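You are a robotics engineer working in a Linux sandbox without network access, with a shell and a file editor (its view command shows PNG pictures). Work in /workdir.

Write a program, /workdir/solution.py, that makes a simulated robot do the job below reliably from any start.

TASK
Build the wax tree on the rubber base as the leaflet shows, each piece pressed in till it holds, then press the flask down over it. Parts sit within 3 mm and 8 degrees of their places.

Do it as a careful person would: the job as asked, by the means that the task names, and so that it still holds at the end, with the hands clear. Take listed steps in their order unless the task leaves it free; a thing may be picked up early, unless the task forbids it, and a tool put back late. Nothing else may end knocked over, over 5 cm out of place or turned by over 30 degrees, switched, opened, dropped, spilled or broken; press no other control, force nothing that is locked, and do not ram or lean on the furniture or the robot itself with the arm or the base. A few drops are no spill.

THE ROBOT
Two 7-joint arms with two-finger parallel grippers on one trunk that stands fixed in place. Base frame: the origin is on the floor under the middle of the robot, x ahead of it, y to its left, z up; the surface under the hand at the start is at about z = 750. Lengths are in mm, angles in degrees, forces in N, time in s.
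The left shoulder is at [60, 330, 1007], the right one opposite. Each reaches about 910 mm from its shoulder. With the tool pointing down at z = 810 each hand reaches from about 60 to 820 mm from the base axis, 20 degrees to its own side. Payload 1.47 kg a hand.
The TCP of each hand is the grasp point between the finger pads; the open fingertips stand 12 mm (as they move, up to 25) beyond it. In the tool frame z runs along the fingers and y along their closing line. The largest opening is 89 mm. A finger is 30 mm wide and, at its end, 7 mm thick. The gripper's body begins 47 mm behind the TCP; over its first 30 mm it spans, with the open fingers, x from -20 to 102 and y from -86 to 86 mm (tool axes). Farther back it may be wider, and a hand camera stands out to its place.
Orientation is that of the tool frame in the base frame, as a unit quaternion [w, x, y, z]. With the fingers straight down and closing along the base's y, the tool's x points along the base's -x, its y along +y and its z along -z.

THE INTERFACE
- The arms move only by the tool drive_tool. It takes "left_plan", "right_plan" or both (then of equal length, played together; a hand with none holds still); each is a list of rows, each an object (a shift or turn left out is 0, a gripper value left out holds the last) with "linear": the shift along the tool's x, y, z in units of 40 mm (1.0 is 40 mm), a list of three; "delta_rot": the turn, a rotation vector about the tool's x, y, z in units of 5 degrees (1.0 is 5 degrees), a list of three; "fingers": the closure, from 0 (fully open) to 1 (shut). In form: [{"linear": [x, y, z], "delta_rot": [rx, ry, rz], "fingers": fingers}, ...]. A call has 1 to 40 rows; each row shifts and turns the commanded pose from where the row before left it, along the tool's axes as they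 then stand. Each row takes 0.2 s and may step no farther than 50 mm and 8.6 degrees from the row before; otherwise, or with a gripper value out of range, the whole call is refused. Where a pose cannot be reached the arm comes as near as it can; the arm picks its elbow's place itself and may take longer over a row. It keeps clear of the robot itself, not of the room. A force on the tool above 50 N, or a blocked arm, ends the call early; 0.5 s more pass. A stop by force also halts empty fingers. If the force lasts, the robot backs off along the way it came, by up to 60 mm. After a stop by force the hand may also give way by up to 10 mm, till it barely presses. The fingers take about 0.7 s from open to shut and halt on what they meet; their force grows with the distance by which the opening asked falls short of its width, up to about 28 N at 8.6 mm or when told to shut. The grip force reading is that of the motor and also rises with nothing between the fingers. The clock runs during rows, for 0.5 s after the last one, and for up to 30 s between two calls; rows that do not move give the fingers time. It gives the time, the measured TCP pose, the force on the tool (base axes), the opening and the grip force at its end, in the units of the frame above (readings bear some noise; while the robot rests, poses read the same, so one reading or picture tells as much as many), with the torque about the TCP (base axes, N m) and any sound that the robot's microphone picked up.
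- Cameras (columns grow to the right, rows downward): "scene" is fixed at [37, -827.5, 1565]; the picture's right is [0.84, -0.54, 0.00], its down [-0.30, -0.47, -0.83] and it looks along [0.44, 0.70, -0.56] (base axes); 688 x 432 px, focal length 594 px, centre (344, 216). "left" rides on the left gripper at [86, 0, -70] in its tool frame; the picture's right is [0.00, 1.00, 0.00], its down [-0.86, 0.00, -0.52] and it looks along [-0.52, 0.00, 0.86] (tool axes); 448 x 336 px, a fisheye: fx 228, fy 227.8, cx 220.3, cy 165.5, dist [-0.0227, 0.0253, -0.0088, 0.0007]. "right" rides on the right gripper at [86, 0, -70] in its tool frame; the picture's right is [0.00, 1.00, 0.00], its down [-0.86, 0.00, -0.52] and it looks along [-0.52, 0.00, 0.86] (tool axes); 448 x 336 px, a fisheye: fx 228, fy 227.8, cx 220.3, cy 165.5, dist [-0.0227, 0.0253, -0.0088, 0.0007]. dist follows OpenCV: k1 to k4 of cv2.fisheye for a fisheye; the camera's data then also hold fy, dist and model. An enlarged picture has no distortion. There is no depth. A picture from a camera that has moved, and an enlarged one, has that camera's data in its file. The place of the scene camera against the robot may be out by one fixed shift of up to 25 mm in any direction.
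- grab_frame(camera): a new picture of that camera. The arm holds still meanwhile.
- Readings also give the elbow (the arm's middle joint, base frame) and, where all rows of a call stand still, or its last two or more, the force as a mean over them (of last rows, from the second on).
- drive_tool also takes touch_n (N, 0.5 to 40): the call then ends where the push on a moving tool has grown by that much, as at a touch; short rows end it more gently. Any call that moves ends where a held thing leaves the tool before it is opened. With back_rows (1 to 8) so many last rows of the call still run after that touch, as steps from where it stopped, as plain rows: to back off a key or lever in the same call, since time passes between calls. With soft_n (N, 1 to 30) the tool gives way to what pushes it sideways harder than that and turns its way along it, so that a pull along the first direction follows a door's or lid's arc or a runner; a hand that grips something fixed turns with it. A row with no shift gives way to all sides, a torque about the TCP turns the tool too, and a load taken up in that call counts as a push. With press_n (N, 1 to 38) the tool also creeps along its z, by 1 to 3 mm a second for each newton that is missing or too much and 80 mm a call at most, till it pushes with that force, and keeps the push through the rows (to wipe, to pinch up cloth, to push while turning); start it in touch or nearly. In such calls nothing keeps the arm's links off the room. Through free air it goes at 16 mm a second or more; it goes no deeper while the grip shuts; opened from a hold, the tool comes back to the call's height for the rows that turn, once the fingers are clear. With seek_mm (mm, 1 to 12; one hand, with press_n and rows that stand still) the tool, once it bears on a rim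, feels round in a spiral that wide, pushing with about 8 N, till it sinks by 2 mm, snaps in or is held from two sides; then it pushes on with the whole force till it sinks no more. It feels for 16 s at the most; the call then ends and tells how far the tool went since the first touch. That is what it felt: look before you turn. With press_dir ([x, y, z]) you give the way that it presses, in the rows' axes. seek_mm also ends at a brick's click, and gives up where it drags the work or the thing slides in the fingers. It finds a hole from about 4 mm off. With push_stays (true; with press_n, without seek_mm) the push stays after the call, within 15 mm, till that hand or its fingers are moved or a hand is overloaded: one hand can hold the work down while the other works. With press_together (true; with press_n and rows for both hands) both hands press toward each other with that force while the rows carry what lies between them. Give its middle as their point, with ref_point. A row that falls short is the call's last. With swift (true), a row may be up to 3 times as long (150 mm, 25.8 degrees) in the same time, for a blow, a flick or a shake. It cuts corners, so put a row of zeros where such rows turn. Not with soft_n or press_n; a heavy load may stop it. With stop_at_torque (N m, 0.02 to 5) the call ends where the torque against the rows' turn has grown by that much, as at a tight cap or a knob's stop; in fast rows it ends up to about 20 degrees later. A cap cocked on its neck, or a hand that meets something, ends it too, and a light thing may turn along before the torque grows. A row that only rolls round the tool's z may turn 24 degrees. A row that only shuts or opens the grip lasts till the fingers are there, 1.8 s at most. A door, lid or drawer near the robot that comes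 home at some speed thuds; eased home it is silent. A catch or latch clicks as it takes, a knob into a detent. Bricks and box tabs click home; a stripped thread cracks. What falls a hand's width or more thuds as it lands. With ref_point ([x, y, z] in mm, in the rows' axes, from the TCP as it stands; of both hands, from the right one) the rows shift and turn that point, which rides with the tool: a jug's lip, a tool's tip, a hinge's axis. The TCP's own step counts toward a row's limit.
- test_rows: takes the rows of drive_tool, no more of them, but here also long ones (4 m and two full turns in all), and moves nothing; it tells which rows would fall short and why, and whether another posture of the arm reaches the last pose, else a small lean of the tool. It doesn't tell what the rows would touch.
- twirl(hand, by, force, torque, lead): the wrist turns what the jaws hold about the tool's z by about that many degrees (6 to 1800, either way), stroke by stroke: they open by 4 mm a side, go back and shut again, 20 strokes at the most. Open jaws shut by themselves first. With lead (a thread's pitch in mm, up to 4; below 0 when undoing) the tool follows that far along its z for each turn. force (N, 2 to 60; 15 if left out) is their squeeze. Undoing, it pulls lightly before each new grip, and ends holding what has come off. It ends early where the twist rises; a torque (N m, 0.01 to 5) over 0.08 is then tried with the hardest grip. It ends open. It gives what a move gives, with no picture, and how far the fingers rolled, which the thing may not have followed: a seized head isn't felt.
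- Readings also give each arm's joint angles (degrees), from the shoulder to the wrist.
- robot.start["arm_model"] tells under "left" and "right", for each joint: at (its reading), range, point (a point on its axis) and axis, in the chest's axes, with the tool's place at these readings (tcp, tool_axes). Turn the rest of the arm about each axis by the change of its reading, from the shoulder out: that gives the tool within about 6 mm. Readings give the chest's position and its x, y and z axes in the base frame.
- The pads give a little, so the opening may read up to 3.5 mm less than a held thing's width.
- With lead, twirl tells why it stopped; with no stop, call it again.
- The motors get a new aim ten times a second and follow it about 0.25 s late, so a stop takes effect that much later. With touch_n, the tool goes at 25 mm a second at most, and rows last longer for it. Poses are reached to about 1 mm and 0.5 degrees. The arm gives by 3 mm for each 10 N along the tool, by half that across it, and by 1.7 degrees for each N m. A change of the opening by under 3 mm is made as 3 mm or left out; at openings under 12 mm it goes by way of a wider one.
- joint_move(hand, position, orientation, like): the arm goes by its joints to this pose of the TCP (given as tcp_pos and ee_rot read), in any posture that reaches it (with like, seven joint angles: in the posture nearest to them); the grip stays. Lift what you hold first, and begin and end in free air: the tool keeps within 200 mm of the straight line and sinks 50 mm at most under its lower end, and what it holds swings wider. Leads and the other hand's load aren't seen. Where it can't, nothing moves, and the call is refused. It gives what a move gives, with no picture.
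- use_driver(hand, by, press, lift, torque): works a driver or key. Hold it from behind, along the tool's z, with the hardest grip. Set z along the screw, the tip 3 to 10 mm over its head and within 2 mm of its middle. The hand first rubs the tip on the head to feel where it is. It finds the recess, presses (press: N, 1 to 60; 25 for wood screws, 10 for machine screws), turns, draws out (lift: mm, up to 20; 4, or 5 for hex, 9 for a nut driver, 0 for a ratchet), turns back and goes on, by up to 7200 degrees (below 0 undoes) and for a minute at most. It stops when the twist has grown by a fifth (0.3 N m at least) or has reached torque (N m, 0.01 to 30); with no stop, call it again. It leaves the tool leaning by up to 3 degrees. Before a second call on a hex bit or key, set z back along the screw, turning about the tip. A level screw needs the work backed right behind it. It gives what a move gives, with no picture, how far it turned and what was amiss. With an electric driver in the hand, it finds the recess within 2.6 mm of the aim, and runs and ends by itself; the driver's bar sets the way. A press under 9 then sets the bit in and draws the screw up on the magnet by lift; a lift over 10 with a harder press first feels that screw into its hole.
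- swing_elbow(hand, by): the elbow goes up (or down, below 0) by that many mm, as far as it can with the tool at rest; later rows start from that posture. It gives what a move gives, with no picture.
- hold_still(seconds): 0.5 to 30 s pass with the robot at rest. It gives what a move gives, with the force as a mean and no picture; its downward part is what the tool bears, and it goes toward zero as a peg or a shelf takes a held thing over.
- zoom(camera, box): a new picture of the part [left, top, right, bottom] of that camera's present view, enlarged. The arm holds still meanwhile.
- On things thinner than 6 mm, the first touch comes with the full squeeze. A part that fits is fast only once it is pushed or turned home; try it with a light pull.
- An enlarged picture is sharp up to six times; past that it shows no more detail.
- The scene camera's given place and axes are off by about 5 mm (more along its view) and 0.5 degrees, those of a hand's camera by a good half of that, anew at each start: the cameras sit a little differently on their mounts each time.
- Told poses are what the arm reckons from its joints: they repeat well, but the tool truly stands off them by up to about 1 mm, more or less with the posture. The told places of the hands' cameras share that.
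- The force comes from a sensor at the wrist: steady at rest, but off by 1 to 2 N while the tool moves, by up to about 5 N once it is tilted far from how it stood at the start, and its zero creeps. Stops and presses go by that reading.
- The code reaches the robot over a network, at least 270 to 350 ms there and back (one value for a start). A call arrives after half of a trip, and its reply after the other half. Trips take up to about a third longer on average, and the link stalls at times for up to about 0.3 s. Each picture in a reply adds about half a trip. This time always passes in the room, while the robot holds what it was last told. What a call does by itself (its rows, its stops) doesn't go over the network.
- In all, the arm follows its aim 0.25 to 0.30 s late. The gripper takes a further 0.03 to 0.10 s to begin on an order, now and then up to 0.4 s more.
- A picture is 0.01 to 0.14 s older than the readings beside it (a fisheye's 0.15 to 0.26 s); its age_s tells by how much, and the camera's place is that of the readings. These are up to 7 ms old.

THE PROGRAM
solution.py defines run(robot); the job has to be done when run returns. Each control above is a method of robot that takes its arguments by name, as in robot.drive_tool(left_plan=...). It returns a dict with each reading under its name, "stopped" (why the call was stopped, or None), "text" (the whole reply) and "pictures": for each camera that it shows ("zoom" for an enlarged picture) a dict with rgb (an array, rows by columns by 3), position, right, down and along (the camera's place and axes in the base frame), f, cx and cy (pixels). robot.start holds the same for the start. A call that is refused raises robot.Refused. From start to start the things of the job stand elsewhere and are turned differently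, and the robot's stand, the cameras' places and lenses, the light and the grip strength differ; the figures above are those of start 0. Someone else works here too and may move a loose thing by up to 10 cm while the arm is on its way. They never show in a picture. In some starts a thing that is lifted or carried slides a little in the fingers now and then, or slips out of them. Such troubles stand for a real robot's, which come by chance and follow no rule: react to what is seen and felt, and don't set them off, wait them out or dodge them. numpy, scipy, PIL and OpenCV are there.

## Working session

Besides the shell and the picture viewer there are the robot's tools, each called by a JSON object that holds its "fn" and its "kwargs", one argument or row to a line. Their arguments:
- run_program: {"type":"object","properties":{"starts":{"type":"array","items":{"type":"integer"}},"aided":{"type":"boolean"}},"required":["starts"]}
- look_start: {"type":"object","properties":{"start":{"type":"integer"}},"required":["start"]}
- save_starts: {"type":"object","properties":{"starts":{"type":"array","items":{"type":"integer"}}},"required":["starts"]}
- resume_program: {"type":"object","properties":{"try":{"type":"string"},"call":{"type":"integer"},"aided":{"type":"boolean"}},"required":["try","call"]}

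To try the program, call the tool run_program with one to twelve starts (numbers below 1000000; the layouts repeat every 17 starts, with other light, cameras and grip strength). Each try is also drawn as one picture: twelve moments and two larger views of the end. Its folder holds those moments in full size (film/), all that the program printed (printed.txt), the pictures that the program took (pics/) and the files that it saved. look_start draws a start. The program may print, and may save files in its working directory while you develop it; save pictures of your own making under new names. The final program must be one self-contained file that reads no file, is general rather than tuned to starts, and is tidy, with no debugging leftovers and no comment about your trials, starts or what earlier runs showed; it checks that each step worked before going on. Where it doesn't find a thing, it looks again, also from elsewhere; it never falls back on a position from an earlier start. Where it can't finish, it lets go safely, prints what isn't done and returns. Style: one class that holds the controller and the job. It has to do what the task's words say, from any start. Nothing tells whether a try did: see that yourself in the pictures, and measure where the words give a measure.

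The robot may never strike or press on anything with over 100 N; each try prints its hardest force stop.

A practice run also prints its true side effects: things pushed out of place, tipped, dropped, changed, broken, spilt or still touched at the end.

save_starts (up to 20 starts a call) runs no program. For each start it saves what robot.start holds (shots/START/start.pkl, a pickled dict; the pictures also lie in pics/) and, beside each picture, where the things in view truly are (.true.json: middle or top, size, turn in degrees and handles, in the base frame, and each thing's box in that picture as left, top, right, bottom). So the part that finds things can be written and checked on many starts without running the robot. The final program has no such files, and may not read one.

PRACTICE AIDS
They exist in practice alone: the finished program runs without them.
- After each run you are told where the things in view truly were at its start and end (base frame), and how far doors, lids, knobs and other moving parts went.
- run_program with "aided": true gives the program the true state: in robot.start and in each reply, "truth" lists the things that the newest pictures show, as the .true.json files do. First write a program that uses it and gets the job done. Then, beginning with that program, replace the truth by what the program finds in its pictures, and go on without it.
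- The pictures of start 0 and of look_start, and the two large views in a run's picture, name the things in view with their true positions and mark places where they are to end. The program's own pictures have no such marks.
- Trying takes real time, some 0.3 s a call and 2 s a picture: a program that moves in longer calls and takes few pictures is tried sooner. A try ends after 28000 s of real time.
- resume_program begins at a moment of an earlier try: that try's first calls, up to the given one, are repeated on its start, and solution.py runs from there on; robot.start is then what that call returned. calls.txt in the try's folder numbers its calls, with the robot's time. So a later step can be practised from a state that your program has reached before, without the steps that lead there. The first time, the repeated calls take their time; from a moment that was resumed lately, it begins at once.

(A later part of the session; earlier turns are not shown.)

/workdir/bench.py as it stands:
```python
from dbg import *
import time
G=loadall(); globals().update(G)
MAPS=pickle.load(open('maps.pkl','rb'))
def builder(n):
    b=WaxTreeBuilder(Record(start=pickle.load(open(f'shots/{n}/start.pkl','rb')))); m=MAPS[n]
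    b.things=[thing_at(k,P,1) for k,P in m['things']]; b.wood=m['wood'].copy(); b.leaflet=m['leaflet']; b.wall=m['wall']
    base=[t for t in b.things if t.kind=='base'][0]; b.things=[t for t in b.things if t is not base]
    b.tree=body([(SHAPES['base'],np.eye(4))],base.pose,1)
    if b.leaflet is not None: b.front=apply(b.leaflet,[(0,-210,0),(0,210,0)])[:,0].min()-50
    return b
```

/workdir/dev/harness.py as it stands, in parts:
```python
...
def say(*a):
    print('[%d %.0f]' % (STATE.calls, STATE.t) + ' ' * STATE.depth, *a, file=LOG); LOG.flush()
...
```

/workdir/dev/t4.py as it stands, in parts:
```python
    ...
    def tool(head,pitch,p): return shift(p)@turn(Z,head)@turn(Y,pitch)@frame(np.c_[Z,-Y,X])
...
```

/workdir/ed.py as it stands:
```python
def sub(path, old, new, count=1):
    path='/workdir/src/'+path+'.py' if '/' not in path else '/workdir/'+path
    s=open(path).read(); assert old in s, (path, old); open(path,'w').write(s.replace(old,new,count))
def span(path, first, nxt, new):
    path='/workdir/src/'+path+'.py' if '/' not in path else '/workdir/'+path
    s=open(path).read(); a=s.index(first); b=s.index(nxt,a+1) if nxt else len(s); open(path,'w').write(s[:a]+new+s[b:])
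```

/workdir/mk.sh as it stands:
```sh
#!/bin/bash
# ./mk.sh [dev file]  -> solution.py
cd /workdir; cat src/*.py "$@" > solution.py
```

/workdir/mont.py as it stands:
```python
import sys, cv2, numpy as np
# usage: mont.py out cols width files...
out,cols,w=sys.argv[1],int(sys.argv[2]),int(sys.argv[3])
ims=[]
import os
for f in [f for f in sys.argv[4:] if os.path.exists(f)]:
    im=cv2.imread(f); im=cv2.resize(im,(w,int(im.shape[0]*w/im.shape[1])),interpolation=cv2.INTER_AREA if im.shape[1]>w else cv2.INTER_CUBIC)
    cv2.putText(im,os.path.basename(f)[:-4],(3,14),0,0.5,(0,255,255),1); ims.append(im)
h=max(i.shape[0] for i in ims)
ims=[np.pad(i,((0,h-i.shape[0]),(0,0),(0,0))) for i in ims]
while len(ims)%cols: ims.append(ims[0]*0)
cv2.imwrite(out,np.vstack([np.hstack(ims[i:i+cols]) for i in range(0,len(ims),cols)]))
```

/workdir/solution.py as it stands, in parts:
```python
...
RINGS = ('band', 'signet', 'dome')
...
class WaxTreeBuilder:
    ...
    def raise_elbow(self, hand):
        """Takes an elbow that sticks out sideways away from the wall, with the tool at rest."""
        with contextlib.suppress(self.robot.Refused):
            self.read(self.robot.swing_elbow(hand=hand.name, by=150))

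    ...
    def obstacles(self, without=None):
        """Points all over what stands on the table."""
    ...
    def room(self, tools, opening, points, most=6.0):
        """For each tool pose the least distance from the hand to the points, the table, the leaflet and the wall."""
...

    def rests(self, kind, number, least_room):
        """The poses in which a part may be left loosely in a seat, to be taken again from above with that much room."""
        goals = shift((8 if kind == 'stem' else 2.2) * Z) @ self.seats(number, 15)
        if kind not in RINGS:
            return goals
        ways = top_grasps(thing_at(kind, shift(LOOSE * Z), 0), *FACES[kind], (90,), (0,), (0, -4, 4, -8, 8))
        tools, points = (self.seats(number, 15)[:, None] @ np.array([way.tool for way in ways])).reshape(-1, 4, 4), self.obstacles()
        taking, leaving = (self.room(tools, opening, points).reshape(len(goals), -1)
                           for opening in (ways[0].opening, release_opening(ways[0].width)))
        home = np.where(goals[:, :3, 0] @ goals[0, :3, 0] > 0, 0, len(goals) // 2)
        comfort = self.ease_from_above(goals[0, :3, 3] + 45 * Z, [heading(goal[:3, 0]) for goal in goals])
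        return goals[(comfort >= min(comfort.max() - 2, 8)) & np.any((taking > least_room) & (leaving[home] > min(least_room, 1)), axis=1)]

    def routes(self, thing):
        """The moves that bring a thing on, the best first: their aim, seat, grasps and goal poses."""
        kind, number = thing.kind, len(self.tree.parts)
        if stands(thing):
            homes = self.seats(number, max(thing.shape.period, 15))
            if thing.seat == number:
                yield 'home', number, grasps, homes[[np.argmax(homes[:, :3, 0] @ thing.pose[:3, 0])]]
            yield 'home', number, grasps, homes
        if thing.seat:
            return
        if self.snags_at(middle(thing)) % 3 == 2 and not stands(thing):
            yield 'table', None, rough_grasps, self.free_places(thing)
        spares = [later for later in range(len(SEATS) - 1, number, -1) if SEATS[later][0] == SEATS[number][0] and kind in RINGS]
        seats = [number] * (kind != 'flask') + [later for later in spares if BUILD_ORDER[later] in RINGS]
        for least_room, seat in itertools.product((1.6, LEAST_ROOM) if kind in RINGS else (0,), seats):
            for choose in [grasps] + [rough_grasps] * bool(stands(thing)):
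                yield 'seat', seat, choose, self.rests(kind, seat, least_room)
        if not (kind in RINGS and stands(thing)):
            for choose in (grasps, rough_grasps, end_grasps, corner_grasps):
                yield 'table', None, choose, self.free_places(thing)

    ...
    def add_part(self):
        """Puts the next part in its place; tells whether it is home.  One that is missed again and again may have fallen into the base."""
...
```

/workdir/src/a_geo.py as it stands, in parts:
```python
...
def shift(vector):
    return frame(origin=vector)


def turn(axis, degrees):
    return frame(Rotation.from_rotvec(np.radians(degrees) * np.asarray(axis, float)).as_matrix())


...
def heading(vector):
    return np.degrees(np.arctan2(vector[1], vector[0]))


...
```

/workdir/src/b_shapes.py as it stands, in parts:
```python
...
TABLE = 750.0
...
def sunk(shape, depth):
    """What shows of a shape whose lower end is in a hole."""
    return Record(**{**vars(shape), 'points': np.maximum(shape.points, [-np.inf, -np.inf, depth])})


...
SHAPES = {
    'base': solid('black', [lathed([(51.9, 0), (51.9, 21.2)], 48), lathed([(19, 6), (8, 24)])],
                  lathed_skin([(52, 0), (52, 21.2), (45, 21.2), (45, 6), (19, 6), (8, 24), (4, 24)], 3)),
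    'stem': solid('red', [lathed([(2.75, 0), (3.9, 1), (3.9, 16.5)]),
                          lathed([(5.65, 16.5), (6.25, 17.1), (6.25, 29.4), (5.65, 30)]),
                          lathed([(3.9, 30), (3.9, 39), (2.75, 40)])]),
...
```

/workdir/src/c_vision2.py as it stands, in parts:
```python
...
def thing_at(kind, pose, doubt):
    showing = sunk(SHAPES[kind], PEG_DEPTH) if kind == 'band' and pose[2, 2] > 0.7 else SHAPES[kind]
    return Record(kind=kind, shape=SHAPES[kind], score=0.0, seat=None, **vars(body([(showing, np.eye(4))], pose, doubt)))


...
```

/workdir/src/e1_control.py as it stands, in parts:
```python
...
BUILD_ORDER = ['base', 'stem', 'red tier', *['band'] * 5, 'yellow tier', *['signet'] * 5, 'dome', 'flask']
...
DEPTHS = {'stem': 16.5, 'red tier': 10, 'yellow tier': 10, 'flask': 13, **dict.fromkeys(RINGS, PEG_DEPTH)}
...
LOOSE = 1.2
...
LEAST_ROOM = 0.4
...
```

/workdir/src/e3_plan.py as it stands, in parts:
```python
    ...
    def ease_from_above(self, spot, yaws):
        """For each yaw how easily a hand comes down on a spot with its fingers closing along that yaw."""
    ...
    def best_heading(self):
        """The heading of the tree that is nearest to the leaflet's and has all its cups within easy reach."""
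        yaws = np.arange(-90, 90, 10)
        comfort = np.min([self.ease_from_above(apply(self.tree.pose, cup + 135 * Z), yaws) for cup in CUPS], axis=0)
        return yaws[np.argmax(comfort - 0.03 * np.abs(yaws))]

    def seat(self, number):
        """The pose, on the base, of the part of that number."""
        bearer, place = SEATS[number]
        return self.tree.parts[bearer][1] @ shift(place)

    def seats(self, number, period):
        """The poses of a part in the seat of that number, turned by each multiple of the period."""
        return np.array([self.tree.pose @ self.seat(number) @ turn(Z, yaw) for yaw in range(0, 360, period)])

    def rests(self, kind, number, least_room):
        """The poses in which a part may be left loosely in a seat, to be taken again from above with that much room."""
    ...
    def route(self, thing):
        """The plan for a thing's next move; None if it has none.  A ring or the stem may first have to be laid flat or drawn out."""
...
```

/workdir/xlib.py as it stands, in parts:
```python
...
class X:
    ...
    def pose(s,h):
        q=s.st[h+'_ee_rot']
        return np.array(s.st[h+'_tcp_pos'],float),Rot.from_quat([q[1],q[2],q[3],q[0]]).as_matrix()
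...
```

View /workdir/v/m.jpg

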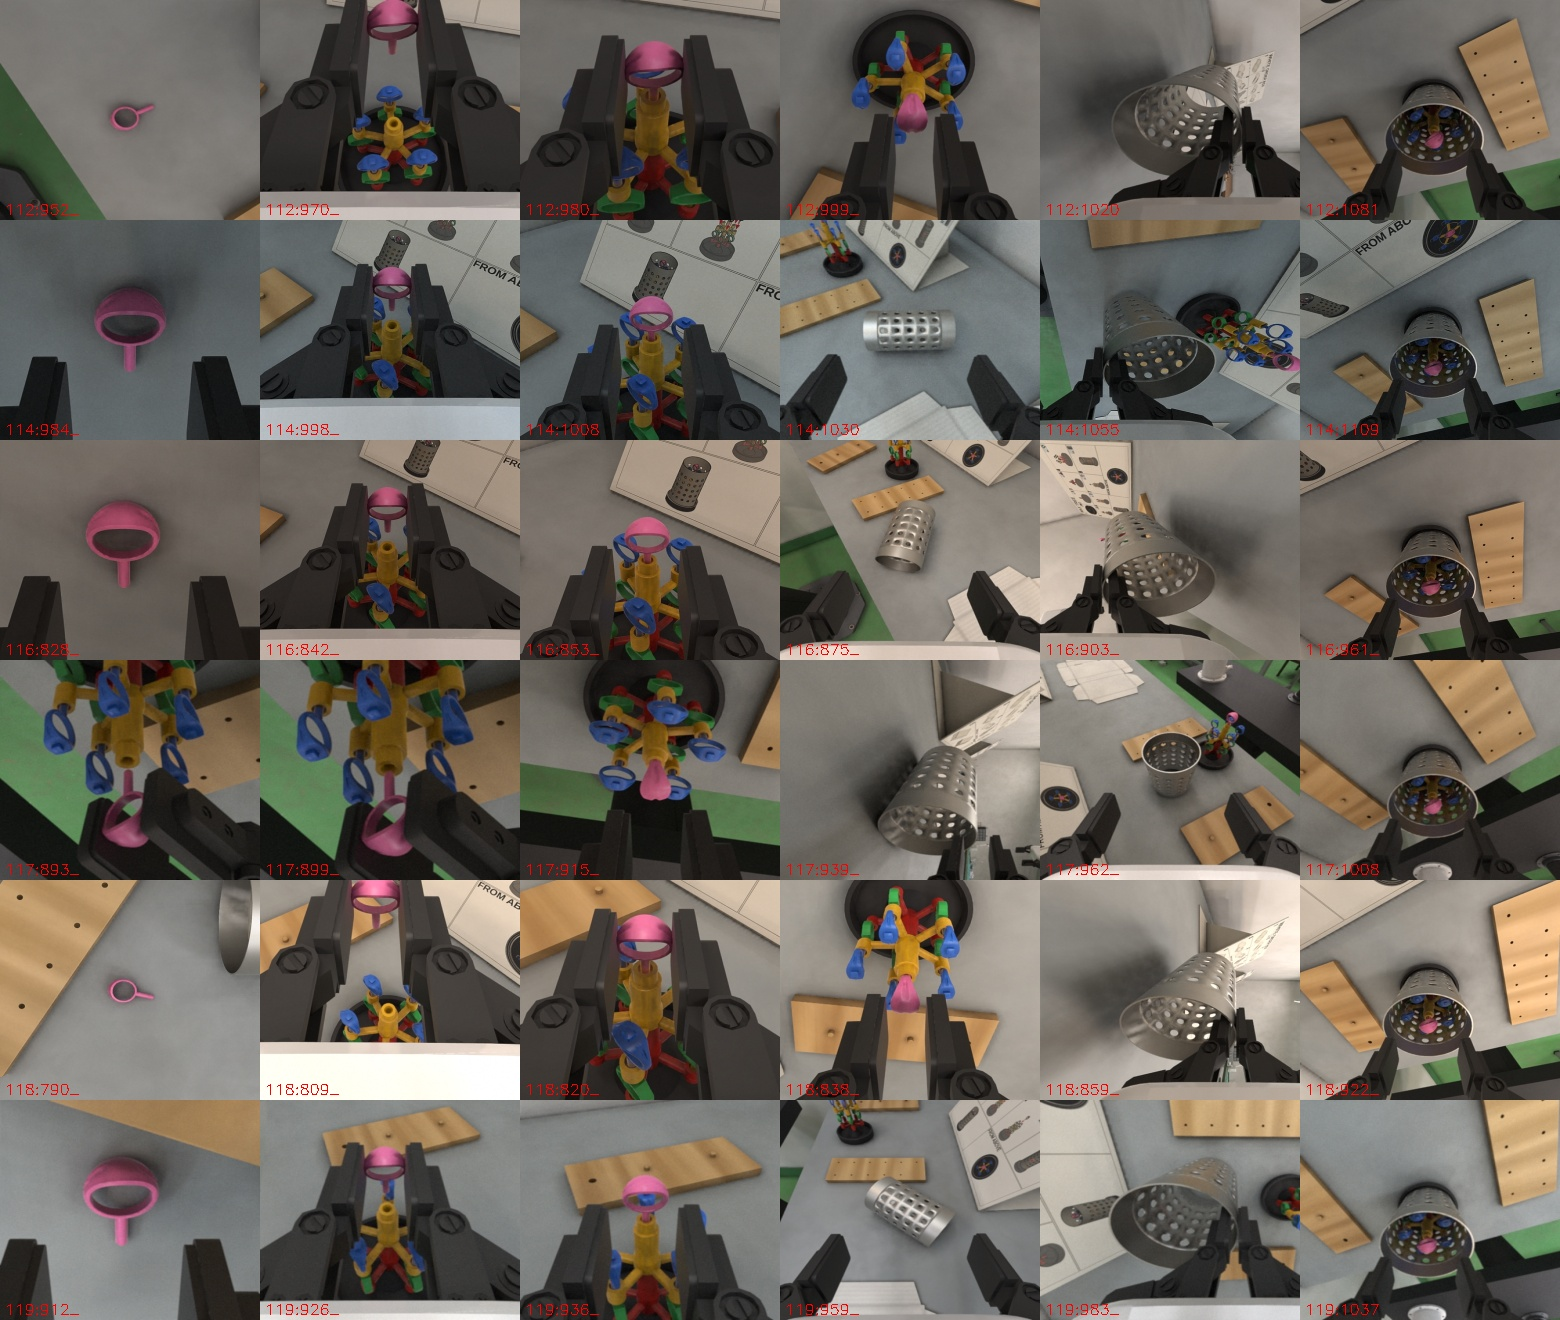

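```bash
cd /workdir && cat > t_121.py <<'EOF'
from bench import *
import sys
b=builder(2)
print('wall',b.wall,'leaflet',b.leaflet[:3,3], 'front', b.front)
b.tree.pose=shift([754,254,TABLE]); print('best heading',b.best_heading())
b.tree.pose=b.tree.pose@turn(Z,30)
b.things=[t for t in b.things if t.kind in ('signet','dome','flask')]
for n,kind in enumerate(BUILD_ORDER[1:10],1):
    b.tree.parts.append((sunk(SHAPES[kind],DEPTHS[kind]*('tier' not in kind)),b.seat(n)))
n=len(b.tree.parts); print(n,BUILD_ORDER[n],b.seats(n,180)[0][:3,3], (b.tree.pose@b.seat(9))[:3,3])
print('rests',[[int(heading(g[:3,0])) for g in b.rests('signet',n,r)] for r in (1.6,LEAST_ROOM)])
for yaw in range(0,180,15):
    part=thing_at('signet',shift(b.seats(n,180)[0][:3,3]+LOOSE*Z)@turn(Z,yaw),1); part.seat=n
    part.parts=[(sunk(part.shape,DEPTHS['signet']),np.eye(4))]
    b.things.append(part); b.snags=[]; t0=time.time()
    r=b.route(part); b.things.pop()
    print(yaw,r and (r.aim,r.choose.__name__,r.hand.name,r.grasp.tool[:3,2],np.int32(r.taking)),'ease %.0f'%b.ease_from_above(part.pose[:3,3]+45*Z,[yaw])[0],'%.0fs'%(time.time()-t0),flush=True)
EOF
timeout 170 python3 t_121.py; sed -n 1,200p src/e4_handle.py | grep -n "def "; python3 mont.py v/m.jpg 4 380 $(for c in 698 706 709 715 718 721 725 728; do ls runs/066_start121/pics/*_zoom.png | awk -F'/' -v c=$c '{split($NF,a,"_"); print a[1]+0, $0}' | sort -n | awk -v c=$c '$1>=c+30{print $2; exit}'; done)
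```

```text
wall 638.0 leaflet [851.06 300.32 750.  ] front 782.7614180369544
best heading 30
10 signet [748.39 280.41 840.3 ] [777.38 267.5  840.3 ]
rests [[29, 45, 59, 75, 89, 135, 149, 165, 180, -165, -150, -135, -120, -105, -90, -45, -29, -15, 0, 14], [29, 45, 59, 75, 89, 105, 135, 149, 165, 180, -165, -150, -135, -120, -105, -90, -75, -45, -29, -15, 0, 14]]
0 ('home', 'grasps', 'left', array([ 0.  , -0.26, -0.97]), array([-1, 51,  0, 54, 14, 75, 84], dtype=int32)) ease 13 0s
15 ('home', 'grasps', 'left', array([ 0.07, -0.25, -0.97]), array([ -1,  45,   0,  64,  15,  66, -81], dtype=int32)) ease 14 0s
30 ('home', 'grasps', 'left', array([ 0.13, -0.22, -0.97]), array([  0,  41,   0,  73,  14,  58, -67], dtype=int32)) ease 14 0s
45 ('home', 'grasps', 'left', array([ 0.18, -0.18, -0.97]), array([  0,  38,   0,  79,  12,  52, -51], dtype=int32)) ease 14 0s
60 ('home', 'grasps', 'left', array([ 0.,  0., -1.]), array([  3,  50,   0,  54,   0,  74, -26], dtype=int32)) ease 14 0s
75 ('home', 'grasps', 'left', array([ 0.25, -0.07, -0.97]), array([  3,  35,   0,  85,   4,  44, -14], dtype=int32)) ease 14 0s
90 ('home', 'grasps', 'left', array([ 0.,  0., -1.]), array([ 4, 49,  0, 57,  0, 73,  4], dtype=int32)) ease 14 0s
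105 ('home', 'grasps', 'left', array([ 0.25,  0.07, -0.97]), array([ 5, 35,  0, 84, -7, 46, 24], dtype=int32)) ease 14 0s
120 None ease 14 1s
135 ('home', 'grasps', 'left', array([-0.,  0., -1.]), array([ 4, 51,  0, 52,  0, 75, 49], dtype=int32)) ease 14 0s
150 ('home', 'grasps', 'left', array([ 0.25,  0.43, -0.87]), array([ 13,  40,  -1,  76, -33,  57,  89], dtype=int32)) ease 14 1s
165 ('home', 'grasps', 'left', array([-0.,  0., -1.]), array([ 3, 52,  0, 51,  0, 76, 78], dtype=int32)) ease 14 0s
4:    def held_body(self, hand, doubt, slip=np.eye(4)):
11:    def holds(self, hand):
14:    def foot(self, hand):
18:    def note_grip(self, hand, held, views):
47:    def examine(self, hand):
57:    def fit_tree(self, views, doubt, others=()):
70:    def sight_up(self, hand, size, doubt):
83:    def tree_stays(self, hand):
89:    def search_tree(self, hands):
111:    def sight_thing(self, hand, thing, doubt):
125:    def pick(self, thing, plan):
155:    def lift(self, hand):
162:    def twist(self, hand, goal):
171:    def insert(self, hand, number, goal, joints, tree_seen):
176:        def over(height):
179:        def fits():
```

```bash
cd /workdir && cat src/e4_handle.py
```

```text
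    # ------------------------------------------------------------ watching the work

    def held_body(self, hand, doubt, slip=np.eye(4)):
        """The hand's load, after a slip between the pads, as a body that may have slid or swung by so much more."""
        load = hand.load
        play = np.array(PLAY['faces' if load.by_faces else 'wall' if load.kind == 'flask' else 'round'])
        return body([(sunk(load.shape, load.sunk), shift(-load.spot) @ load.sure_grip)], hand.pose @ shift(load.spot) @ slip,
                    doubt * play, hand.pose[:3, :3])

    def holds(self, hand):
        return hand.load is not None and hand.opening > hand.load.width / 2

    def foot(self, hand):
        """Where the load's lower end is, as seen from the base."""
        return (inverse(self.tree.pose) @ hand.pose @ hand.load.grip)[:3, 3]

    def note_grip(self, hand, held, views):
        """Notes the load's fitted pose, after a wider search if it fits badly; tells whether the load was found.

        One view tells distance poorly, so later fits start from what two views or a clear slide have shown.
        To the hand's own camera a ring that is held by its faces shows too little of itself, the flask's lower
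        edge blends with the base's rim close by, and a ring that has swung by a quarter turn looks nearly as before.
        """
        load, slips, doubt = hand.load, [], (4, 1.5, 4, 1.5, 4, 1.5)
        unclear = np.linalg.norm(self.foot(hand)) < 100 if load.kind == 'flask' else load.by_faces and len(views) == 1
        if unclear or not self.holds(hand):
            return self.holds(hand)
        if held.match < 0.5 and load.kind == 'flask':
            slips, doubt = [turn(Y, swing) for swing in range(-40, 41, 20)], (4, 4, 4, 8, 4, 6)
        elif held.match < 0.5 and len(views) > 1:
            slips += [shift((x, 0, z)) for x in (-7, 0, 7) for z in (-16, -8, 0, 8)]
        if held.match < 0.93 and load.kind in RINGS and not (load.by_faces or load.sunk):
            slips += [turn(Y, swing) for swing in (-90, 90, 180)]
        least = max(held.support, 0) + held.count * (0.15 if load.by_faces else 0.08)
        for guess in (self.held_body(hand, np.array(doubt), slip) for slip in slips):
            fit([guess, body(self.tree.parts, self.tree.pose, 0)], views, narrowing(8))
            if guess.support > least:
                held, least = guess, guess.support
        if held.support <= 0 or held.match < 0.3:
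            return False
        load.grip = inverse(hand.pose) @ held.pose @ held.parts[0][1]
        if len(views) > 1 or np.abs(difference(load.sure_grip, load.grip) / [2, 2, 2, 3, 3, 3]).max() > 1:
            load.sure_grip = load.grip
        return True

    def examine(self, hand):
        """Finds how the load sits between the fingers, as far as that shows; tells whether it is still there."""
        load = hand.load
        if self.holds(hand) and not load.by_faces:
            view = self.look(hand, apply(hand.pose @ load.grip, load.shape.middle), 3 * load.shape.middle[2] + 10)
            held = self.held_body(hand, 1)
            fit([held], [view], narrowing(4))
            self.note_grip(hand, held, [view])
        return self.holds(hand)

    def fit_tree(self, views, doubt, others=()):
        """Fits the tree, which may have slid by so much, along with other bodies; tells whether it is there."""
        tree = self.tree
        before = tree.pose
        tree.pose, tree.doubt = upright(before, [*before[:2, 3], TABLE]), np.array([doubt, doubt, 0.3, 0.1, 0.1, doubt])
        seated = [thing for thing in self.things if thing.seat]
        for thing in seated:
            thing.doubt = np.array([doubt, doubt, 0.5, 3, 3, 8])
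        fit([tree, *seated, *others], views, narrowing(3 * doubt))
        for thing in seated:
            thing.pose = upright(thing.pose, apply(tree.pose @ self.seat(thing.seat), LOOSE * Z))
        return tree.match > TREE_MATCH

    def sight_up(self, hand, size, doubt):
        """Fits the load and the tree in this hand's picture and the watching hand's; tells whether both are there."""
        spot, watcher = (hand.pose @ hand.load.grip)[:3, 3], self.other(hand)
        views = [self.look(hand, spot, size)]
        if watcher.station == 'watching':
            views.append(self.look(watcher, spot, size))
            views[1].doubt = 3
            fit([body(self.tree.parts, self.tree.pose, 0)], views[1:], narrowing(8))
        held = self.held_body(hand, 1.5)
        there = self.fit_tree(views, doubt, [held])
        views[-1].doubt = 0
        return there and self.note_grip(hand, held, views)

    def tree_stays(self, hand):
        """Whether the tree is still in its place, as far as the loaded hand's camera can tell."""
        view = self.look(hand, apply(self.tree.pose, 50 * Z), 200)
        showing = outlines(view, [(shape, self.tree.pose @ pose) for shape, pose in self.tree.parts])
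        return sum(len(points) for points, _ in showing) < 150 or self.fit_tree([view], 4, [self.held_body(hand, 0)])

    def search_tree(self, hands):
        """Looks from above for the tree, which may have been moved and turned; tells whether it was found."""
        before = self.tree.pose
        for hand, offset in itertools.product(hands, SURVEY_OFFSETS):
            spot = before[:3, 3] + np.multiply(offset, [1, 1, 0])
            self.park(self.other(hand))
            if not self.overlook(hand, spot):
                continue
            view = self.look(hand, spot, 420)
            screen_off(view, self.leaflet_screens())
            found = upright(before, find_base(view).pose[:3, 3])
            guesses = [body(self.tree.parts, found @ turn(Z, yaw), (3, 3, 0.3, 0.1, 0.1, 6)) for yaw in range(-180, 180, 12)]
            for guess in guesses:
                fit([guess], [view], (5, 3, 2))
            best = max(guesses, key=lambda guess: guess.match - 3e-4 * abs(difference(before, guess.pose)[5]))
            if best.match > 0.5:
                for thing in self.things:
                    thing.pose = best.pose @ inverse(before) @ thing.pose if thing.seat else thing.pose
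                self.tree.pose = best.pose
                return self.fit_tree([self.look(hand, apply(best.pose, 50 * Z), 200)], 2)
        return False

    def sight_thing(self, hand, thing, doubt):
        """Fits a thing afresh in a close picture; tells whether it still is about where it was."""
        before, view = thing.pose, self.look(hand, middle(thing), 3 * thing.shape.middle[2] + 20 + 40 * bool(thing.seat))
        if thing.seat and thing.kind != 'flask':
            return self.fit_tree([view], max(doubt, 1.7)) and thing.match > 0.4
        level = thing.kind == 'flask' and not thing.seat and abs(wrapped(angle_between(before[:3, 2], Z), 90)) < 2
        thing.doubt = doubt * np.array([1.5, 1.5, 0.4, 0.1, 0.1, 1.5] if level else [1, 1, 2, 3, 3, 3])
        fit([thing], [view], narrowing(4 * doubt))
        if not thing.seat:
            self.settle(thing, view)
        return thing.match > 0.5 and np.abs(difference(before, thing.pose)).max() < 15

    # ------------------------------------------------------------ handling

    def pick(self, thing, plan):
        """Shuts the fingers on a thing as planned; tells whether they hold it.

        A thing may lean in its seat, so after a snag there the fingers come wider apart.
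        """
        hand, grasp = plan.hand, plan.grasp
        self.park(self.other(hand))
        if not self.cruise(hand, grasp.tool @ shift(-45 * Z), plan.taking):
            return False
        self.set_opening(hand, grasp.opening + 4.5 * bool(thing.seat and self.snags_at(middle(thing)) % 2))
        if not self.come_down(hand, grasp.tool @ shift(-45 * Z)):
            return False
        for back, doubt in ((15, 2), (2 * grasp.rests, 0.7)):
            if not self.sight_thing(hand, thing, doubt):
                return False
            grasp = min(plan.choose(thing), key=lambda other: np.abs(difference(grasp.tool, other.tool)).sum())
            touched = not self.glide(hand, grasp.tool @ shift(-back * Z), step=4, touch_n=TOUCH)
            if apply(inverse(grasp.tool), hand.pose[:3, 3])[2] < -back - (2 if touched else 5):
                self.glide(hand, hand.pose @ shift(-30 * Z), step=8)
                return False
        if grasp.rests:
            self.lower(hand, 6, step=0.5)
        spot = apply(inverse(hand.pose), grasp.spot) * [1, 0, 1]
        grip = shift(spot - apply(inverse(grasp.tool), grasp.spot)) @ inverse(grasp.tool) @ thing.pose
        self.set_opening(hand, 0)
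        hand.load = Record(kind=thing.kind, shape=thing.shape, width=grasp.width, by_faces=thing.kind in RINGS and grasp.width < 15,
                           spot=spot, grip=grip, first_grip=grip, sure_grip=grip, source=thing.pose, sunk=0)
        self.things = [other for other in self.things if other is not thing]
        return self.holds(hand)

    def lift(self, hand):
        """Lifts the load clear and sees how it sits; tells whether it came along."""
        load = hand.load
        load.sunk, foot = 0, self.foot(hand)
        rise = max(25, TREE_HEIGHT - foot[2]) if load.kind == 'flask' and np.hypot(*foot[:2]) < FLASK_RADIUS else 25
        return self.holds(hand) and self.glide(hand, shift(rise * Z) @ hand.pose, step=5) and self.examine(hand)

    def twist(self, hand, goal):
        """Turns a load that stands in its seat to the goal's yaw; tells whether there was room for that."""
        now = hand.pose @ hand.load.grip
        axis, yaw = shift(now[:3, 3]), wrapped(heading(goal[:3, 0]) - heading(now[:3, 0]))
        tools = np.array([axis @ turn(Z, part) @ inverse(axis) @ hand.pose for part in np.linspace(0, yaw, int(abs(yaw) / 6.5) + 2)[1:]])
        joints, reached = solve_arm(hand.arm, tools, [hand.joints] * len(tools))
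        return (reached.all() and ease(hand.arm, joints, self.wall).min() > 0
                and self.room(tools, hand.opening, self.obstacles()).min() > 0 and self.glide(hand, *tools))

    def insert(self, hand, number, goal, joints, tree_seen):
        """Brings the load into a seat, as far as the goal or as it goes without force; tells whether it is in."""
        load, place = hand.load, inverse(self.tree.pose) @ goal
        depth = self.seat(number)[2, 3] + DEPTHS[load.kind] - place[2, 3]

        def over(height):
            return shift((depth + height) * Z) @ self.tree.pose @ place @ inverse(load.grip)

        def fits():
            return (np.linalg.norm(difference(hand.pose, over(0))[3:]) < 12
                    and self.room(over(-6)[None], release_opening(load.width), self.obstacles())[0] > -3)

        size, heights = (170, [155, 100, 45, 6]) if load.kind == 'flask' else (80, [20, 6])
        heights += [HOVER] * 4
        if not (self.cruise(hand, over(heights[0]), joints) and (tree_seen or self.tree_stays(hand))
                and self.come_down(hand, over(heights[0]))):
            return False
        if load.kind != 'flask':
            self.watch(hand, over(HOVER))
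        for above, below in zip(heights, heights[1:]):
            if not (self.sight_up(hand, size + 2 * min(above, 35), 2 if above > 6 else 1) and fits()):
                return False
            miss = difference(hand.pose @ load.grip, over(above) @ load.grip)
            if not self.glide(hand, over(above), over(below), step=5, touch_n=TOUCH):
                return False
            if above == HOVER and np.abs(miss[:2]).max() < 0.5 and abs(miss[2]) < 1.5:
                break
        self.lower(hand, HOVER + depth, force=SEATING)
        load.sunk = (over(0) - hand.pose)[2, 3] * ('tier' not in load.kind)
        return self.snapped or self.sight_up(hand, size + 10, 1.7) and self.sits(hand, number)

    def sits(self, hand, number):
        """Whether the load's lower end is in the seat of that number; the more off its middle it seems, the deeper it has to be."""
        offset = self.foot(hand) - self.seat(number)[:3, 3]
        aside = max(np.hypot(*offset[:2]), 1.5)
        return aside < 3 and -3 < offset[2] < DEPTHS[hand.load.kind] - aside

    def press(self, hand, number):
        """Pushes a part down till it snaps into the seat of that number, unless it gives way.

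        A part snaps only when it is in line with its seat; a cup bends outward under the push, so a ring is leaned along with it.
        """
        kind, place, first = BUILD_ORDER[number], self.seat(number), hand.pose
        on_arm, foot = np.hypot(*place[:2, 3]) > 1, self.tree.pose @ place @ turn(Z, heading(place[:3, 3]))
        rows = rows_through([first, foot @ turn(Y, BEND * on_arm) @ inverse(foot) @ first], 1) + [{}] * 8
        for force in PRESSES[kind] * np.array([1, HARDER]):
            if (self.snapped or hand.pose[2, 3] < first[2, 3] - DEPTHS[kind] - 3
                    or self.drive(hand, rows, press_n=float(force), press_dir=(-hand.pose[2, :3]).tolist())['stopped']):
                break

    def press_flask(self, hand, flask):
        """Presses the flask home with the fingers' ridges on its rim; their tips, inside its mouth, keep them from sliding off."""
        mouth = np.r_[apply(flask.pose, FLASK_LENGTH * Z)[:2], TABLE + self.seat(-1)[2, 3] + LOOSE + FLASK_LENGTH]
        outward, on_rim = shift(mouth) @ turn(Z, heading(mouth - hand.arm.points[0])), shift((RIDGE - fingertip(SPREAD)) * Z)
        choices = np.array(list(itertools.product((0, 6, 12, 18, 24), range(0, 360, 15))))
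        tools = np.array([outward @ turn(Y, -lean) @ turn(Z, yaw) @ turn(X, 180) @ on_rim for lean, yaw in choices])
        joints, comfort = self.working_postures(hand, tools)
        room = self.room(shift(25 * Z) @ tools, SPREAD, self.obstacles(without=flask))
        best = np.argmax(np.minimum(comfort, room) - 0.1 * np.abs(wrapped(choices, 180)).sum(axis=1))
        above = shift(40 * Z) @ tools[best]
        if comfort[best] < 0 or not self.travel(hand, above, joints[best]):
            return
        self.set_opening(hand, DIPPING)
        if self.glide(hand, shift(2.5 * Z) @ tools[best], step=3, touch_n=TOUCH):
            self.set_opening(hand, SPREAD)
            self.press(hand, -1)
            self.glide(hand, shift(9 * Z) @ hand.pose, step=3)
            self.set_opening(hand, DIPPING)
        any(self.glide(hand, above, step=8) for _ in range(2))

    def release(self, hand):
        """Opens the fingers a little and draws them back."""
        self.set_opening(hand, release_opening(hand.load.width))
        hand.load = None
        self.glide(hand, hand.pose @ shift(-30 * Z), step=8)

    def drag(self, thing, plan):
        """Sweeps the fingers along the table, through or against a thing; tells whether they went the whole way.

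        The spot counts as a snag even then, so that a sweep that has moved nothing isn't simply repeated.
        """
        hand = plan.hand
        self.park(self.other(hand))
        if not self.cruise(hand, plan.tool, plan.taking):
            return False
        self.set_opening(hand, LEAST_OPENING)
        if not self.come_down(hand, shift(25 * Z) @ plan.tool):
            return False
        self.lower(hand, 25 + plan.sinking, step=1)
        dragged = hand.pose[2, 3] < plan.tool[2, 3] + 1.5 and self.glide(hand, shift(plan.way) @ hand.pose, step=5, touch_n=BUMP)
        self.glide(hand, shift(30 * Z) @ hand.pose, step=5)
        if dragged:
            self.snags.append(middle(thing))
        thing.pose = shift((hand.pose - plan.tool)[:3, 3] * [1, 1, 0] * (not stands(thing))) @ thing.pose
        return dragged

    def tip_out(self):
        """Lifts the base with the tree, tips out what has fallen into it, and puts it back."""
        plan = self.search_tree(self.hands) and self.plan_tipping()
        if not plan:
            return
        hand, (rim, *way) = plan.hand, plan.way
        over = shift(15 * Z) @ rim
        self.park(self.other(hand))
        if not self.cruise(hand, over @ shift(-60 * Z), plan.taking):
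            return
        self.set_opening(hand, RIM_OPENING)
        if self.come_down(hand, over @ shift(-60 * Z)) and self.glide(hand, over, shift(2 * Z) @ rim, rim, step=3, touch_n=TOUCH):
            self.set_opening(hand, 0)
            if hand.opening > EMPTY and self.glide(hand, over, step=3):
                passed = list(itertools.takewhile(lambda pose: self.glide(hand, pose, step=15), way))
                self.glide(hand, *passed[::-1], over, step=15, touch_n=BUMP)
                self.lower(hand, 20)
            self.set_opening(hand, RIM_OPENING)
        self.glide(hand, shift(15 * Z) @ hand.pose, shift(15 * Z) @ hand.pose @ shift(-60 * Z), step=5)
        self.search_tree(self.hands)

    def set_down(self, hand, goal, joints):
        """Puts the load on the table; tells whether it got there."""
        load = hand.load

        def over(height):
            tool = goal @ inverse(load.grip)
            return shift((TABLE + height - self.extremes(hand, tool)[:, 2].min()) * Z) @ tool

        if not self.travel(hand, over(25), joints):
            return False
        if (self.examine(hand) and np.linalg.norm(difference(hand.pose, over(25))[3:]) < (45 if load.kind == 'flask' else 20)
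                and self.room(over(25)[None], hand.opening, self.obstacles())[0] > 0):
            self.glide(hand, over(25), over(8), step=5, touch_n=TOUCH)
        self.lower(hand, 35)
        self.things.append(thing_at(load.kind, hand.pose @ load.grip, 1))
        self.release(hand)
        return True

    def put_aside(self, hand):
        """Puts the load on a clear spot of the table, or else back where it came from; tells whether it could."""
        load = hand.load
        self.park(self.other(hand))
        goals = self.free_places(thing_at(load.kind, load.source, 1))
        for grip in (load.grip, load.first_grip):
            way = self.placing(hand, load.kind, inverse(grip)[None], load.width, goals, self.obstacles())
            if way and self.set_down(hand, way.goal @ inverse(grip) @ load.grip, way.putting):
                return True
        return self.set_down(hand, load.source @ inverse(load.first_grip) @ load.grip, None)

    def recover(self, hand):
        """Frees the hand after a move that failed.  A load that is poorly held is eased up, and carried only to get it off the tree."""
        load, firm = hand.load, self.holds(hand)
        if not load:
            return
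        if not firm:
            self.glide(hand, shift(20 * Z) @ hand.pose, step=2)
        if hand.opening > EMPTY:
            if (firm or np.hypot(*self.foot(hand)[:2]) < FLASK_RADIUS + 20) and self.put_aside(hand):
                return
            any(self.lower(hand, 30) for _ in range(15))
        self.things.append(thing_at(load.kind, laid(load.kind, hand.pose[:3, 3], 0, 90), 1))
        self.release(hand)
```

```bash
cd /workdir && cp solution.py bak/solution_066_final.py && cat > /tmp/e.py <<'EOF'
from ed import *
sub('e3_plan','''    def rests(self, kind, number, least_room):
        """The poses in which a part may be left loosely in a seat, to be taken again from above with that much room."""
''','''    def rests(self, thing, number, least_room):
        """The poses in which a thing may be left loosely in a seat, to be taken again from above with that much room."""
        kind, points = thing.kind, self.obstacles(without=thing)
''')
sub('e3_plan','''        tools, points = (self.seats(number, 15)[:, None] @ np.array([way.tool for way in ways])).reshape(-1, 4, 4), self.obstacles()
''','''        tools = (self.seats(number, 15)[:, None] @ np.array([way.tool for way in ways])).reshape(-1, 4, 4)
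''')
sub('e3_plan','''        if thing.seat:
            return
        if self.snags_at''','''        if thing.seat:
            for least_room in (2.5, 1.6, LEAST_ROOM) if kind in RINGS else ():
                yield 'seat', thing.seat, rough_grasps, self.rests(thing, thing.seat, least_room)
            return
        if self.snags_at''')
sub('e3_plan','self.rests(kind, seat, least_room)','self.rests(thing, seat, least_room)')
EOF
PYTHONPATH=.:$PYTHONPATH python3 /tmp/e.py; grep -n "rests(" src/*.py; grep -n -A14 "def obstacles" src/*.py; cat > t_121.py <<'EOF'
from bench import *
import sys
for lay,spot in ((2,(754,254)),(0,(600,126))):
  b=builder(lay); b.tree.pose=shift([*spot,TABLE]); b.tree.pose=b.tree.pose@turn(Z,b.best_heading())
  b.things=[t for t in b.things if t.kind in ('dome','flask')]
  for n,kind in enumerate(BUILD_ORDER[1:15],1):
    if kind in ('signet','dome') and (lay==2 or n in (10,13)) or n in (5,7) and lay==0:
      out=[]
      for yaw in range(0,180,10):
        part=thing_at(kind,shift(b.seats(n,180)[0][:3,3]+LOOSE*Z)@turn(Z,yaw),1); part.seat=n
        part.parts=[(sunk(part.shape,DEPTHS[kind]),np.eye(4))]
        b.things.append(part); b.snags=[]
        r=b.route(part)
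        if r and r.aim=='seat':
            part.pose=shift(b.seats(n,180)[0][:3,3]+LOOSE*Z)@turn(Z,heading(r.goal[:3,0])); r2=b.route(part)
            out.append('%d>%d:%s'%(yaw,heading(r.goal[:3,0]),r2 and r2.aim))
        elif not r: out.append('%d:NONE'%yaw)
        b.things.pop()
      print(lay,n,kind,out,flush=True)
    b.tree.parts.append((sunk(SHAPES[kind],DEPTHS[kind]*('tier' not in kind)),b.seat(n)))
EOF
timeout 200 python3 t_121.py; sed -n 70,140p dev/harness.py | cut -c1-220; cat dev/lean.py | head -30
```

```text
src/e3_plan.py:96:    def rests(self, thing, number, least_room):
src/e3_plan.py:120:                yield 'seat', thing.seat, rough_grasps, self.rests(thing, thing.seat, least_room)
src/e3_plan.py:128:                yield 'seat', seat, choose, self.rests(thing, seat, least_room)
src/e2_map.py:162:    def obstacles(self, without=None):
src/e2_map.py-163-        """Points all over what stands on the table."""
src/e2_map.py-164-        clouds = [apply(thing.pose, thing.shape.skin) for thing in self.things if thing is not without]
src/e2_map.py-165-        boards = board_cells(self.wood)
src/e2_map.py-166-        rims = boards & ~(cv2.erode(np.uint8(boards), np.ones((3, 3))) > 0)
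src/e2_map.py-167-        clouds += [MAP[boards]] + [MAP[rims] - depth * Z for depth in (4, 8, 12)]
src/e2_map.py-168-        if self.tree:
src/e2_map.py-169-            clouds += [apply(self.tree.pose @ pose, shape.skin) for shape, pose in self.tree.parts]
src/e2_map.py-170-        return np.vstack(clouds)
src/e2_map.py-171-
src/e2_map.py-172-    def room(self, tools, opening, points, most=6.0):
src/e2_map.py-173-        """For each tool pose the least distance from the hand to the points, the table, the leaflet and the wall."""
src/e2_map.py-174-        corners = hand_corners(tools, opening, first=3)
src/e2_map.py-175-        least = np.minimum(corners[..., 2] - TABLE - 3, self.wall - 15 - corners[..., 1]).min(axis=1)
src/e2_map.py-176-        if self.leaflet is not None:
2 9 signet ['0>45:home', '170>-165:home']
2 10 signet ['120>135:home']
2 11 signet ['0:NONE', '160:NONE', '170:NONE']
2 12 signet []
2 13 signet ['120:NONE']
2 14 dome ['0>29:home', '170>105:home']
0 5 band []
0 7 band []
0 10 signet []
0 13 signet []
                say(name, '!! False' if r is not None and not isinstance(r, Record) and not r and name not in ('lower', 'twist') else r if isinstance(r, (bool, np.bool_, str, type(None))) else '', extra, '(%.0fs)' % (tim
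                return r
            return g
        setattr(b, name, wrap(getattr(b, name)))
def checkpoints(b):
    def wrap(f):
        def g(*a):
            if len(b.snags) >= globals().get('MOST_SNAGS', 22): raise SystemError('snags')
            pickle.dump({k: v for k, v in vars(b).items() if k != 'robot' and not callable(v)}, open('state_%d.pkl' % STATE.calls, 'wb'))
            say('=== part', len(b.tree.parts) if b.tree else 0, a[0]); return f(*a)
        return g
    b.locate = wrap(b.locate)
def grips(b):
    def wrap(f):
        def g(hand, held, views):
            before = hand.load.grip; r = f(hand, held, views); d = difference(before, hand.load.grip)
            if held.match < 0.5 or not r or np.abs(d / [2, 2, 2, 6, 6, 6]).max() > 1: say('GRIP', r if r else '!! lost', 'm%.2f' % held.match, d)
            return r
        return g
    b.note_grip = wrap(b.note_grip)
TRACED = 'route locate survey pick lift twist insert press lower set_down move search_tree recover still_seated sits watch drag press_flask tip_out plan_tipping'.split()
def run(robot):
    watch(robot)
    try:
        if 'RESUME' in globals():
            b = object.__new__(WaxTreeBuilder); vars(b).update(pickle.loads(RESUME[1])); b.robot = robot; STATE.calls = RESUME[0]
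        else: b = WaxTreeBuilder(robot)
        trace(b, *[n for n in TRACED if hasattr(b, n)]); checkpoints(b); grips(b)
        if 'experiment' in globals(): experiment(b)
        else: b.build()
        h = b.hands[0]; c = apply(b.tree.pose, 90 * Z)
        if b.overlook(h, c, aside=130): b.look(h, c, 300)
    except Exception:
        say('!! ERROR', 'snags' if 'Error: snags' in traceback.format_exc() else traceback.format_exc()[-700:])
    say('END')


def experiment(b):
    b.add_part(); CORNER = int(b.tree.pose[0, 3] > 630)
    rings = [t for t in b.things if t.kind in ('signet', 'dome')]
    rings.sort(key=lambda t: -(t.kind == 'dome') * 1000 + np.linalg.norm(middle(t)[:2] - WORK_SPOT))
    for k, old in enumerate(rings[:4]):
        t = b.seen_again(old)
        if not t: say('RES not seen'); continue
        cells = board_cells(b.wood); soft = cv2.GaussianBlur(np.float32(cells), (0, 0), 2)
        rim = cells & ~(cv2.erode(np.uint8(cells), np.ones((3, 3))) > 0)
        gx, gy = np.gradient(soft); spots = MAP[rim] * [1, 1, 0] + TABLE * Z; inward = np.c_[gx[rim], gy[rim], 0 * gx[rim]]
        others = np.vstack([apply(o.pose, o.shape.skin) for o in b.things if o is not t] + [apply(b.tree.pose, SHAPES['base'].skin)])
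        merit = np.minimum(cKDTree(others[:, :2]).query(spots[:, :2])[0], 45) - 0.03 * np.linalg.norm(spots[:, :2] - WORK_SPOT, axis=1) + 300 * np.linalg.norm(inward, axis=1) - 100 * (soft[rim] < 0.5)
        flip = k >= 2
        goals = []
        for i in np.argsort(-merit)[:12]:
            pose = turn(Z, heading(inward[i]) + 180 * flip - heading(t.pose[:3, 2])) @ t.pose
            goals.append(shift(spots[i] - apply(pose, (8 if flip else 27) * Z) + (BOARD_HEIGHT + 6) * Z) @ pose)
        plan = b.plan(t, np.array(goals), grasps) or b.plan(t, np.array(goals), rough_grasps)
        if not plan: say('RES no plan'); continue
        if not (b.pick(t, plan) and b.lift(plan.hand) and b.set_down(plan.hand, plan.goal, plan.putting)):
            b.recover(plan.hand); say('RES staging failed'); continue
        t = b.things[-1]
        for n in range(6):
            t = b.seen_again(t)
            if not t: say('RES not seen'); break
            say('RES', k, n, describe(t), 'edge' * int(on_edge(t)), 'board' * int(b.on_board(t)), [np.int32(o['centre']) for o in (STATE.truth['things'] if isinstance(STATE.truth, dict) else STATE.truth) if t.kind in o['name'] and np.linalg.norm(np.array(o['centre']) - middle(t)) < 30])
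            if n and abs(angle_between(t.pose[:3, 2], Z) - 83) < 6 and lowest(t) < TABLE + 2 and (plan and plan.aim == 'table' and not b.snags_at(middle(t))): say('RES free'); break
            b.routes = lambda thing: (('table', None, c, b.free_places(thing)) for c in (grasps, rough_grasps, corner_grasps))
```

```bash
cd /workdir && cat > dev/reseat.py <<'EOF'


def experiment(b):
    routes, done = b.routes, set()
    def forced(thing):
        number = len(b.tree.parts)
        skip = thing.seat and thing.kind == 'signet' and number not in done
        if skip: done.add(number); say('RES forced', number, heading(thing.pose[:3, 0]))
        return (r for r in routes(thing) if not (skip and r[0] == 'home'))
    b.routes = forced
    b.raise_elbow(b.hands[0])
    while (not b.tree or len(b.tree.parts) < 12) and b.add_part():
        pass
EOF
./mk.sh dev/harness.py dev/reseat.py && python3 -m py_compile solution.py
```

```text
(no output)
```

{"fn": "run_program", "kwargs": {
  "starts": [121,113],
  "aided": true
}}

```text
start 121: the program ran to its end; ended at 1373 s after 664 calls; force stops 0; side effects: none; picture: runs/067_start121/film.png
truly, at the start (base frame, mm): rubber sprue base middle [749.0, 255.0, 762.0], turned 171.0 degrees; wax stem middle [608.0, 224.0, 756.0], turned -63.0 degrees; red wax tier middle [565.0, 505.0, 778.0], turned -116.0 degrees; wax band middle [535.0, 124.0, 772.0], turned -90.0 degrees; wax band middle [575.0, 76.0, 772.0], turned -90.0 degrees; wax band middle [615.0, 124.0, 772.0], turned -90.0 degrees; wax band middle [655.0, 76.0, 772.0], turned -90.0 degrees; wax band middle [695.0, 124.0, 772.0], turned -90.0 degrees; yellow wax tier middle [621.0, 399.0, 787.0], turned 151.0 degrees; wax signet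 middle [613.0, -10.0, 753.0], turned -133.0 degrees; wax signet middle [538.0, 268.0, 753.0], turned 53.0 degrees; wax signet middle [486.0, 72.0, 753.0], turned 125.0 degrees; wax signet middle [493.0, -12.0, 753.0], turned -159.0 degrees; wax signet middle [563.0, 200.0, 753.0], turned 164.0 degrees; wax dome middle [552.0, -29.0, 754.0], turned 12.0 degrees; perforated flask middle [819.0, -90.0, 794.0], turned -133.0 degrees
truly, at the end (base frame, mm): rubber sprue base middle [753.0, 256.0, 762.0], turned 170.0 degrees; wax stem middle [753.0, 256.0, 778.0], turned 94.0 degrees; red wax tier middle [755.0, 254.0, 816.0], turned -131.0 degrees; wax band middle [776.0, 270.0, 811.0], turned -59.0 degrees; wax band middle [747.0, 282.0, 811.0], turned -57.0 degrees; wax band middle [773.0, 238.0, 811.0], turned 120.0 degrees; wax band middle [726.0, 258.0, 811.0], turned -59.0 degrees; wax band middle [742.0, 231.0, 811.0], turned 118.0 degrees; yellow wax tier middle [755.0, 254.0, 857.0], turned -131.0 degrees; wax signet middle [613.0, -10.0, 753.0], turned -133.0 degrees; wax signet middle [538.0, 268.0, 753.0], turned 53.0 degrees; wax signet middle [776.0, 270.0, 859.0], turned -59.0 degrees; wax signet middle [773.0, 238.0, 859.0], turned 121.0 degrees; wax signet middle [747.0, 282.0, 859.0], turned 123.0 degrees; wax dome middle [552.0, -29.0, 754.0], turned 12.0 degrees; perforated flask middle [819.0, -90.0, 794.0], turned -133.0 degrees

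start 113: the program ran to its end; ended at 1526 s after 784 calls; force stops 0; side effects: none; picture: runs/067_start113/film.png
truly, at the start (base frame, mm): rubber sprue base middle [564.0, 230.0, 762.0], turned -82.0 degrees; wax stem middle [313.0, 459.0, 756.0], turned 10.0 degrees; red wax tier middle [324.0, 191.0, 778.0], turned -166.0 degrees; wax band middle [385.0, 74.0, 772.0], turned -90.0 degrees; wax band middle [425.0, 26.0, 772.0], turned -90.0 degrees; wax band middle [465.0, 74.0, 772.0], turned -90.0 degrees; wax band middle [505.0, 26.0, 772.0], turned -90.0 degrees; wax band middle [545.0, 74.0, 772.0], turned -90.0 degrees; yellow wax tier middle [406.0, 145.0, 773.0], turned -7.0 degrees; wax signet middle [308.0, 58.0, 753.0], turned -153.0 degrees; wax signet middle [529.0, -36.0, 753.0], turned 12.0 degrees; wax signet middle [367.0, -97.0, 753.0], turned 2.0 degrees; wax signet middle [451.0, 231.0, 753.0], turned -169.0 degrees; wax signet middle [446.0, -101.0, 753.0], turned 161.0 degrees; wax dome middle [603.0, 118.0, 754.0], turned 156.0 degrees; perforated flask middle [626.0, -149.0, 794.0], turned -81.0 degrees
truly, at the end (base frame, mm): rubber sprue base middle [568.0, 230.0, 762.0], turned -83.0 degrees; wax stem middle [568.0, 230.0, 778.0], turned -73.0 degrees; red wax tier middle [566.0, 229.0, 816.0], turned 124.0 degrees; wax band middle [546.0, 215.0, 811.0], turned -93.0 degrees; wax band middle [547.0, 247.0, 811.0], turned 92.0 degrees; wax band middle [595.0, 230.0, 811.0], turned -91.0 degrees; wax band middle [576.0, 204.0, 811.0], turned 86.0 degrees; wax band middle [577.0, 256.0, 811.0], turned -90.0 degrees; yellow wax tier middle [566.0, 232.0, 857.0], turned 53.0 degrees; wax signet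 middle [576.0, 204.0, 859.0], turned 88.0 degrees; wax signet middle [577.0, 256.0, 859.0], turned -91.0 degrees; wax signet middle [367.0, -97.0, 753.0], turned 2.0 degrees; wax signet middle [595.0, 230.0, 859.0], turned -91.0 degrees; wax signet middle [446.0, -101.0, 753.0], turned 161.0 degrees; wax dome middle [603.0, 118.0, 754.0], turned 156.0 degrees; perforated flask middle [626.0, -149.0, 794.0], turned -81.0 degrees
```

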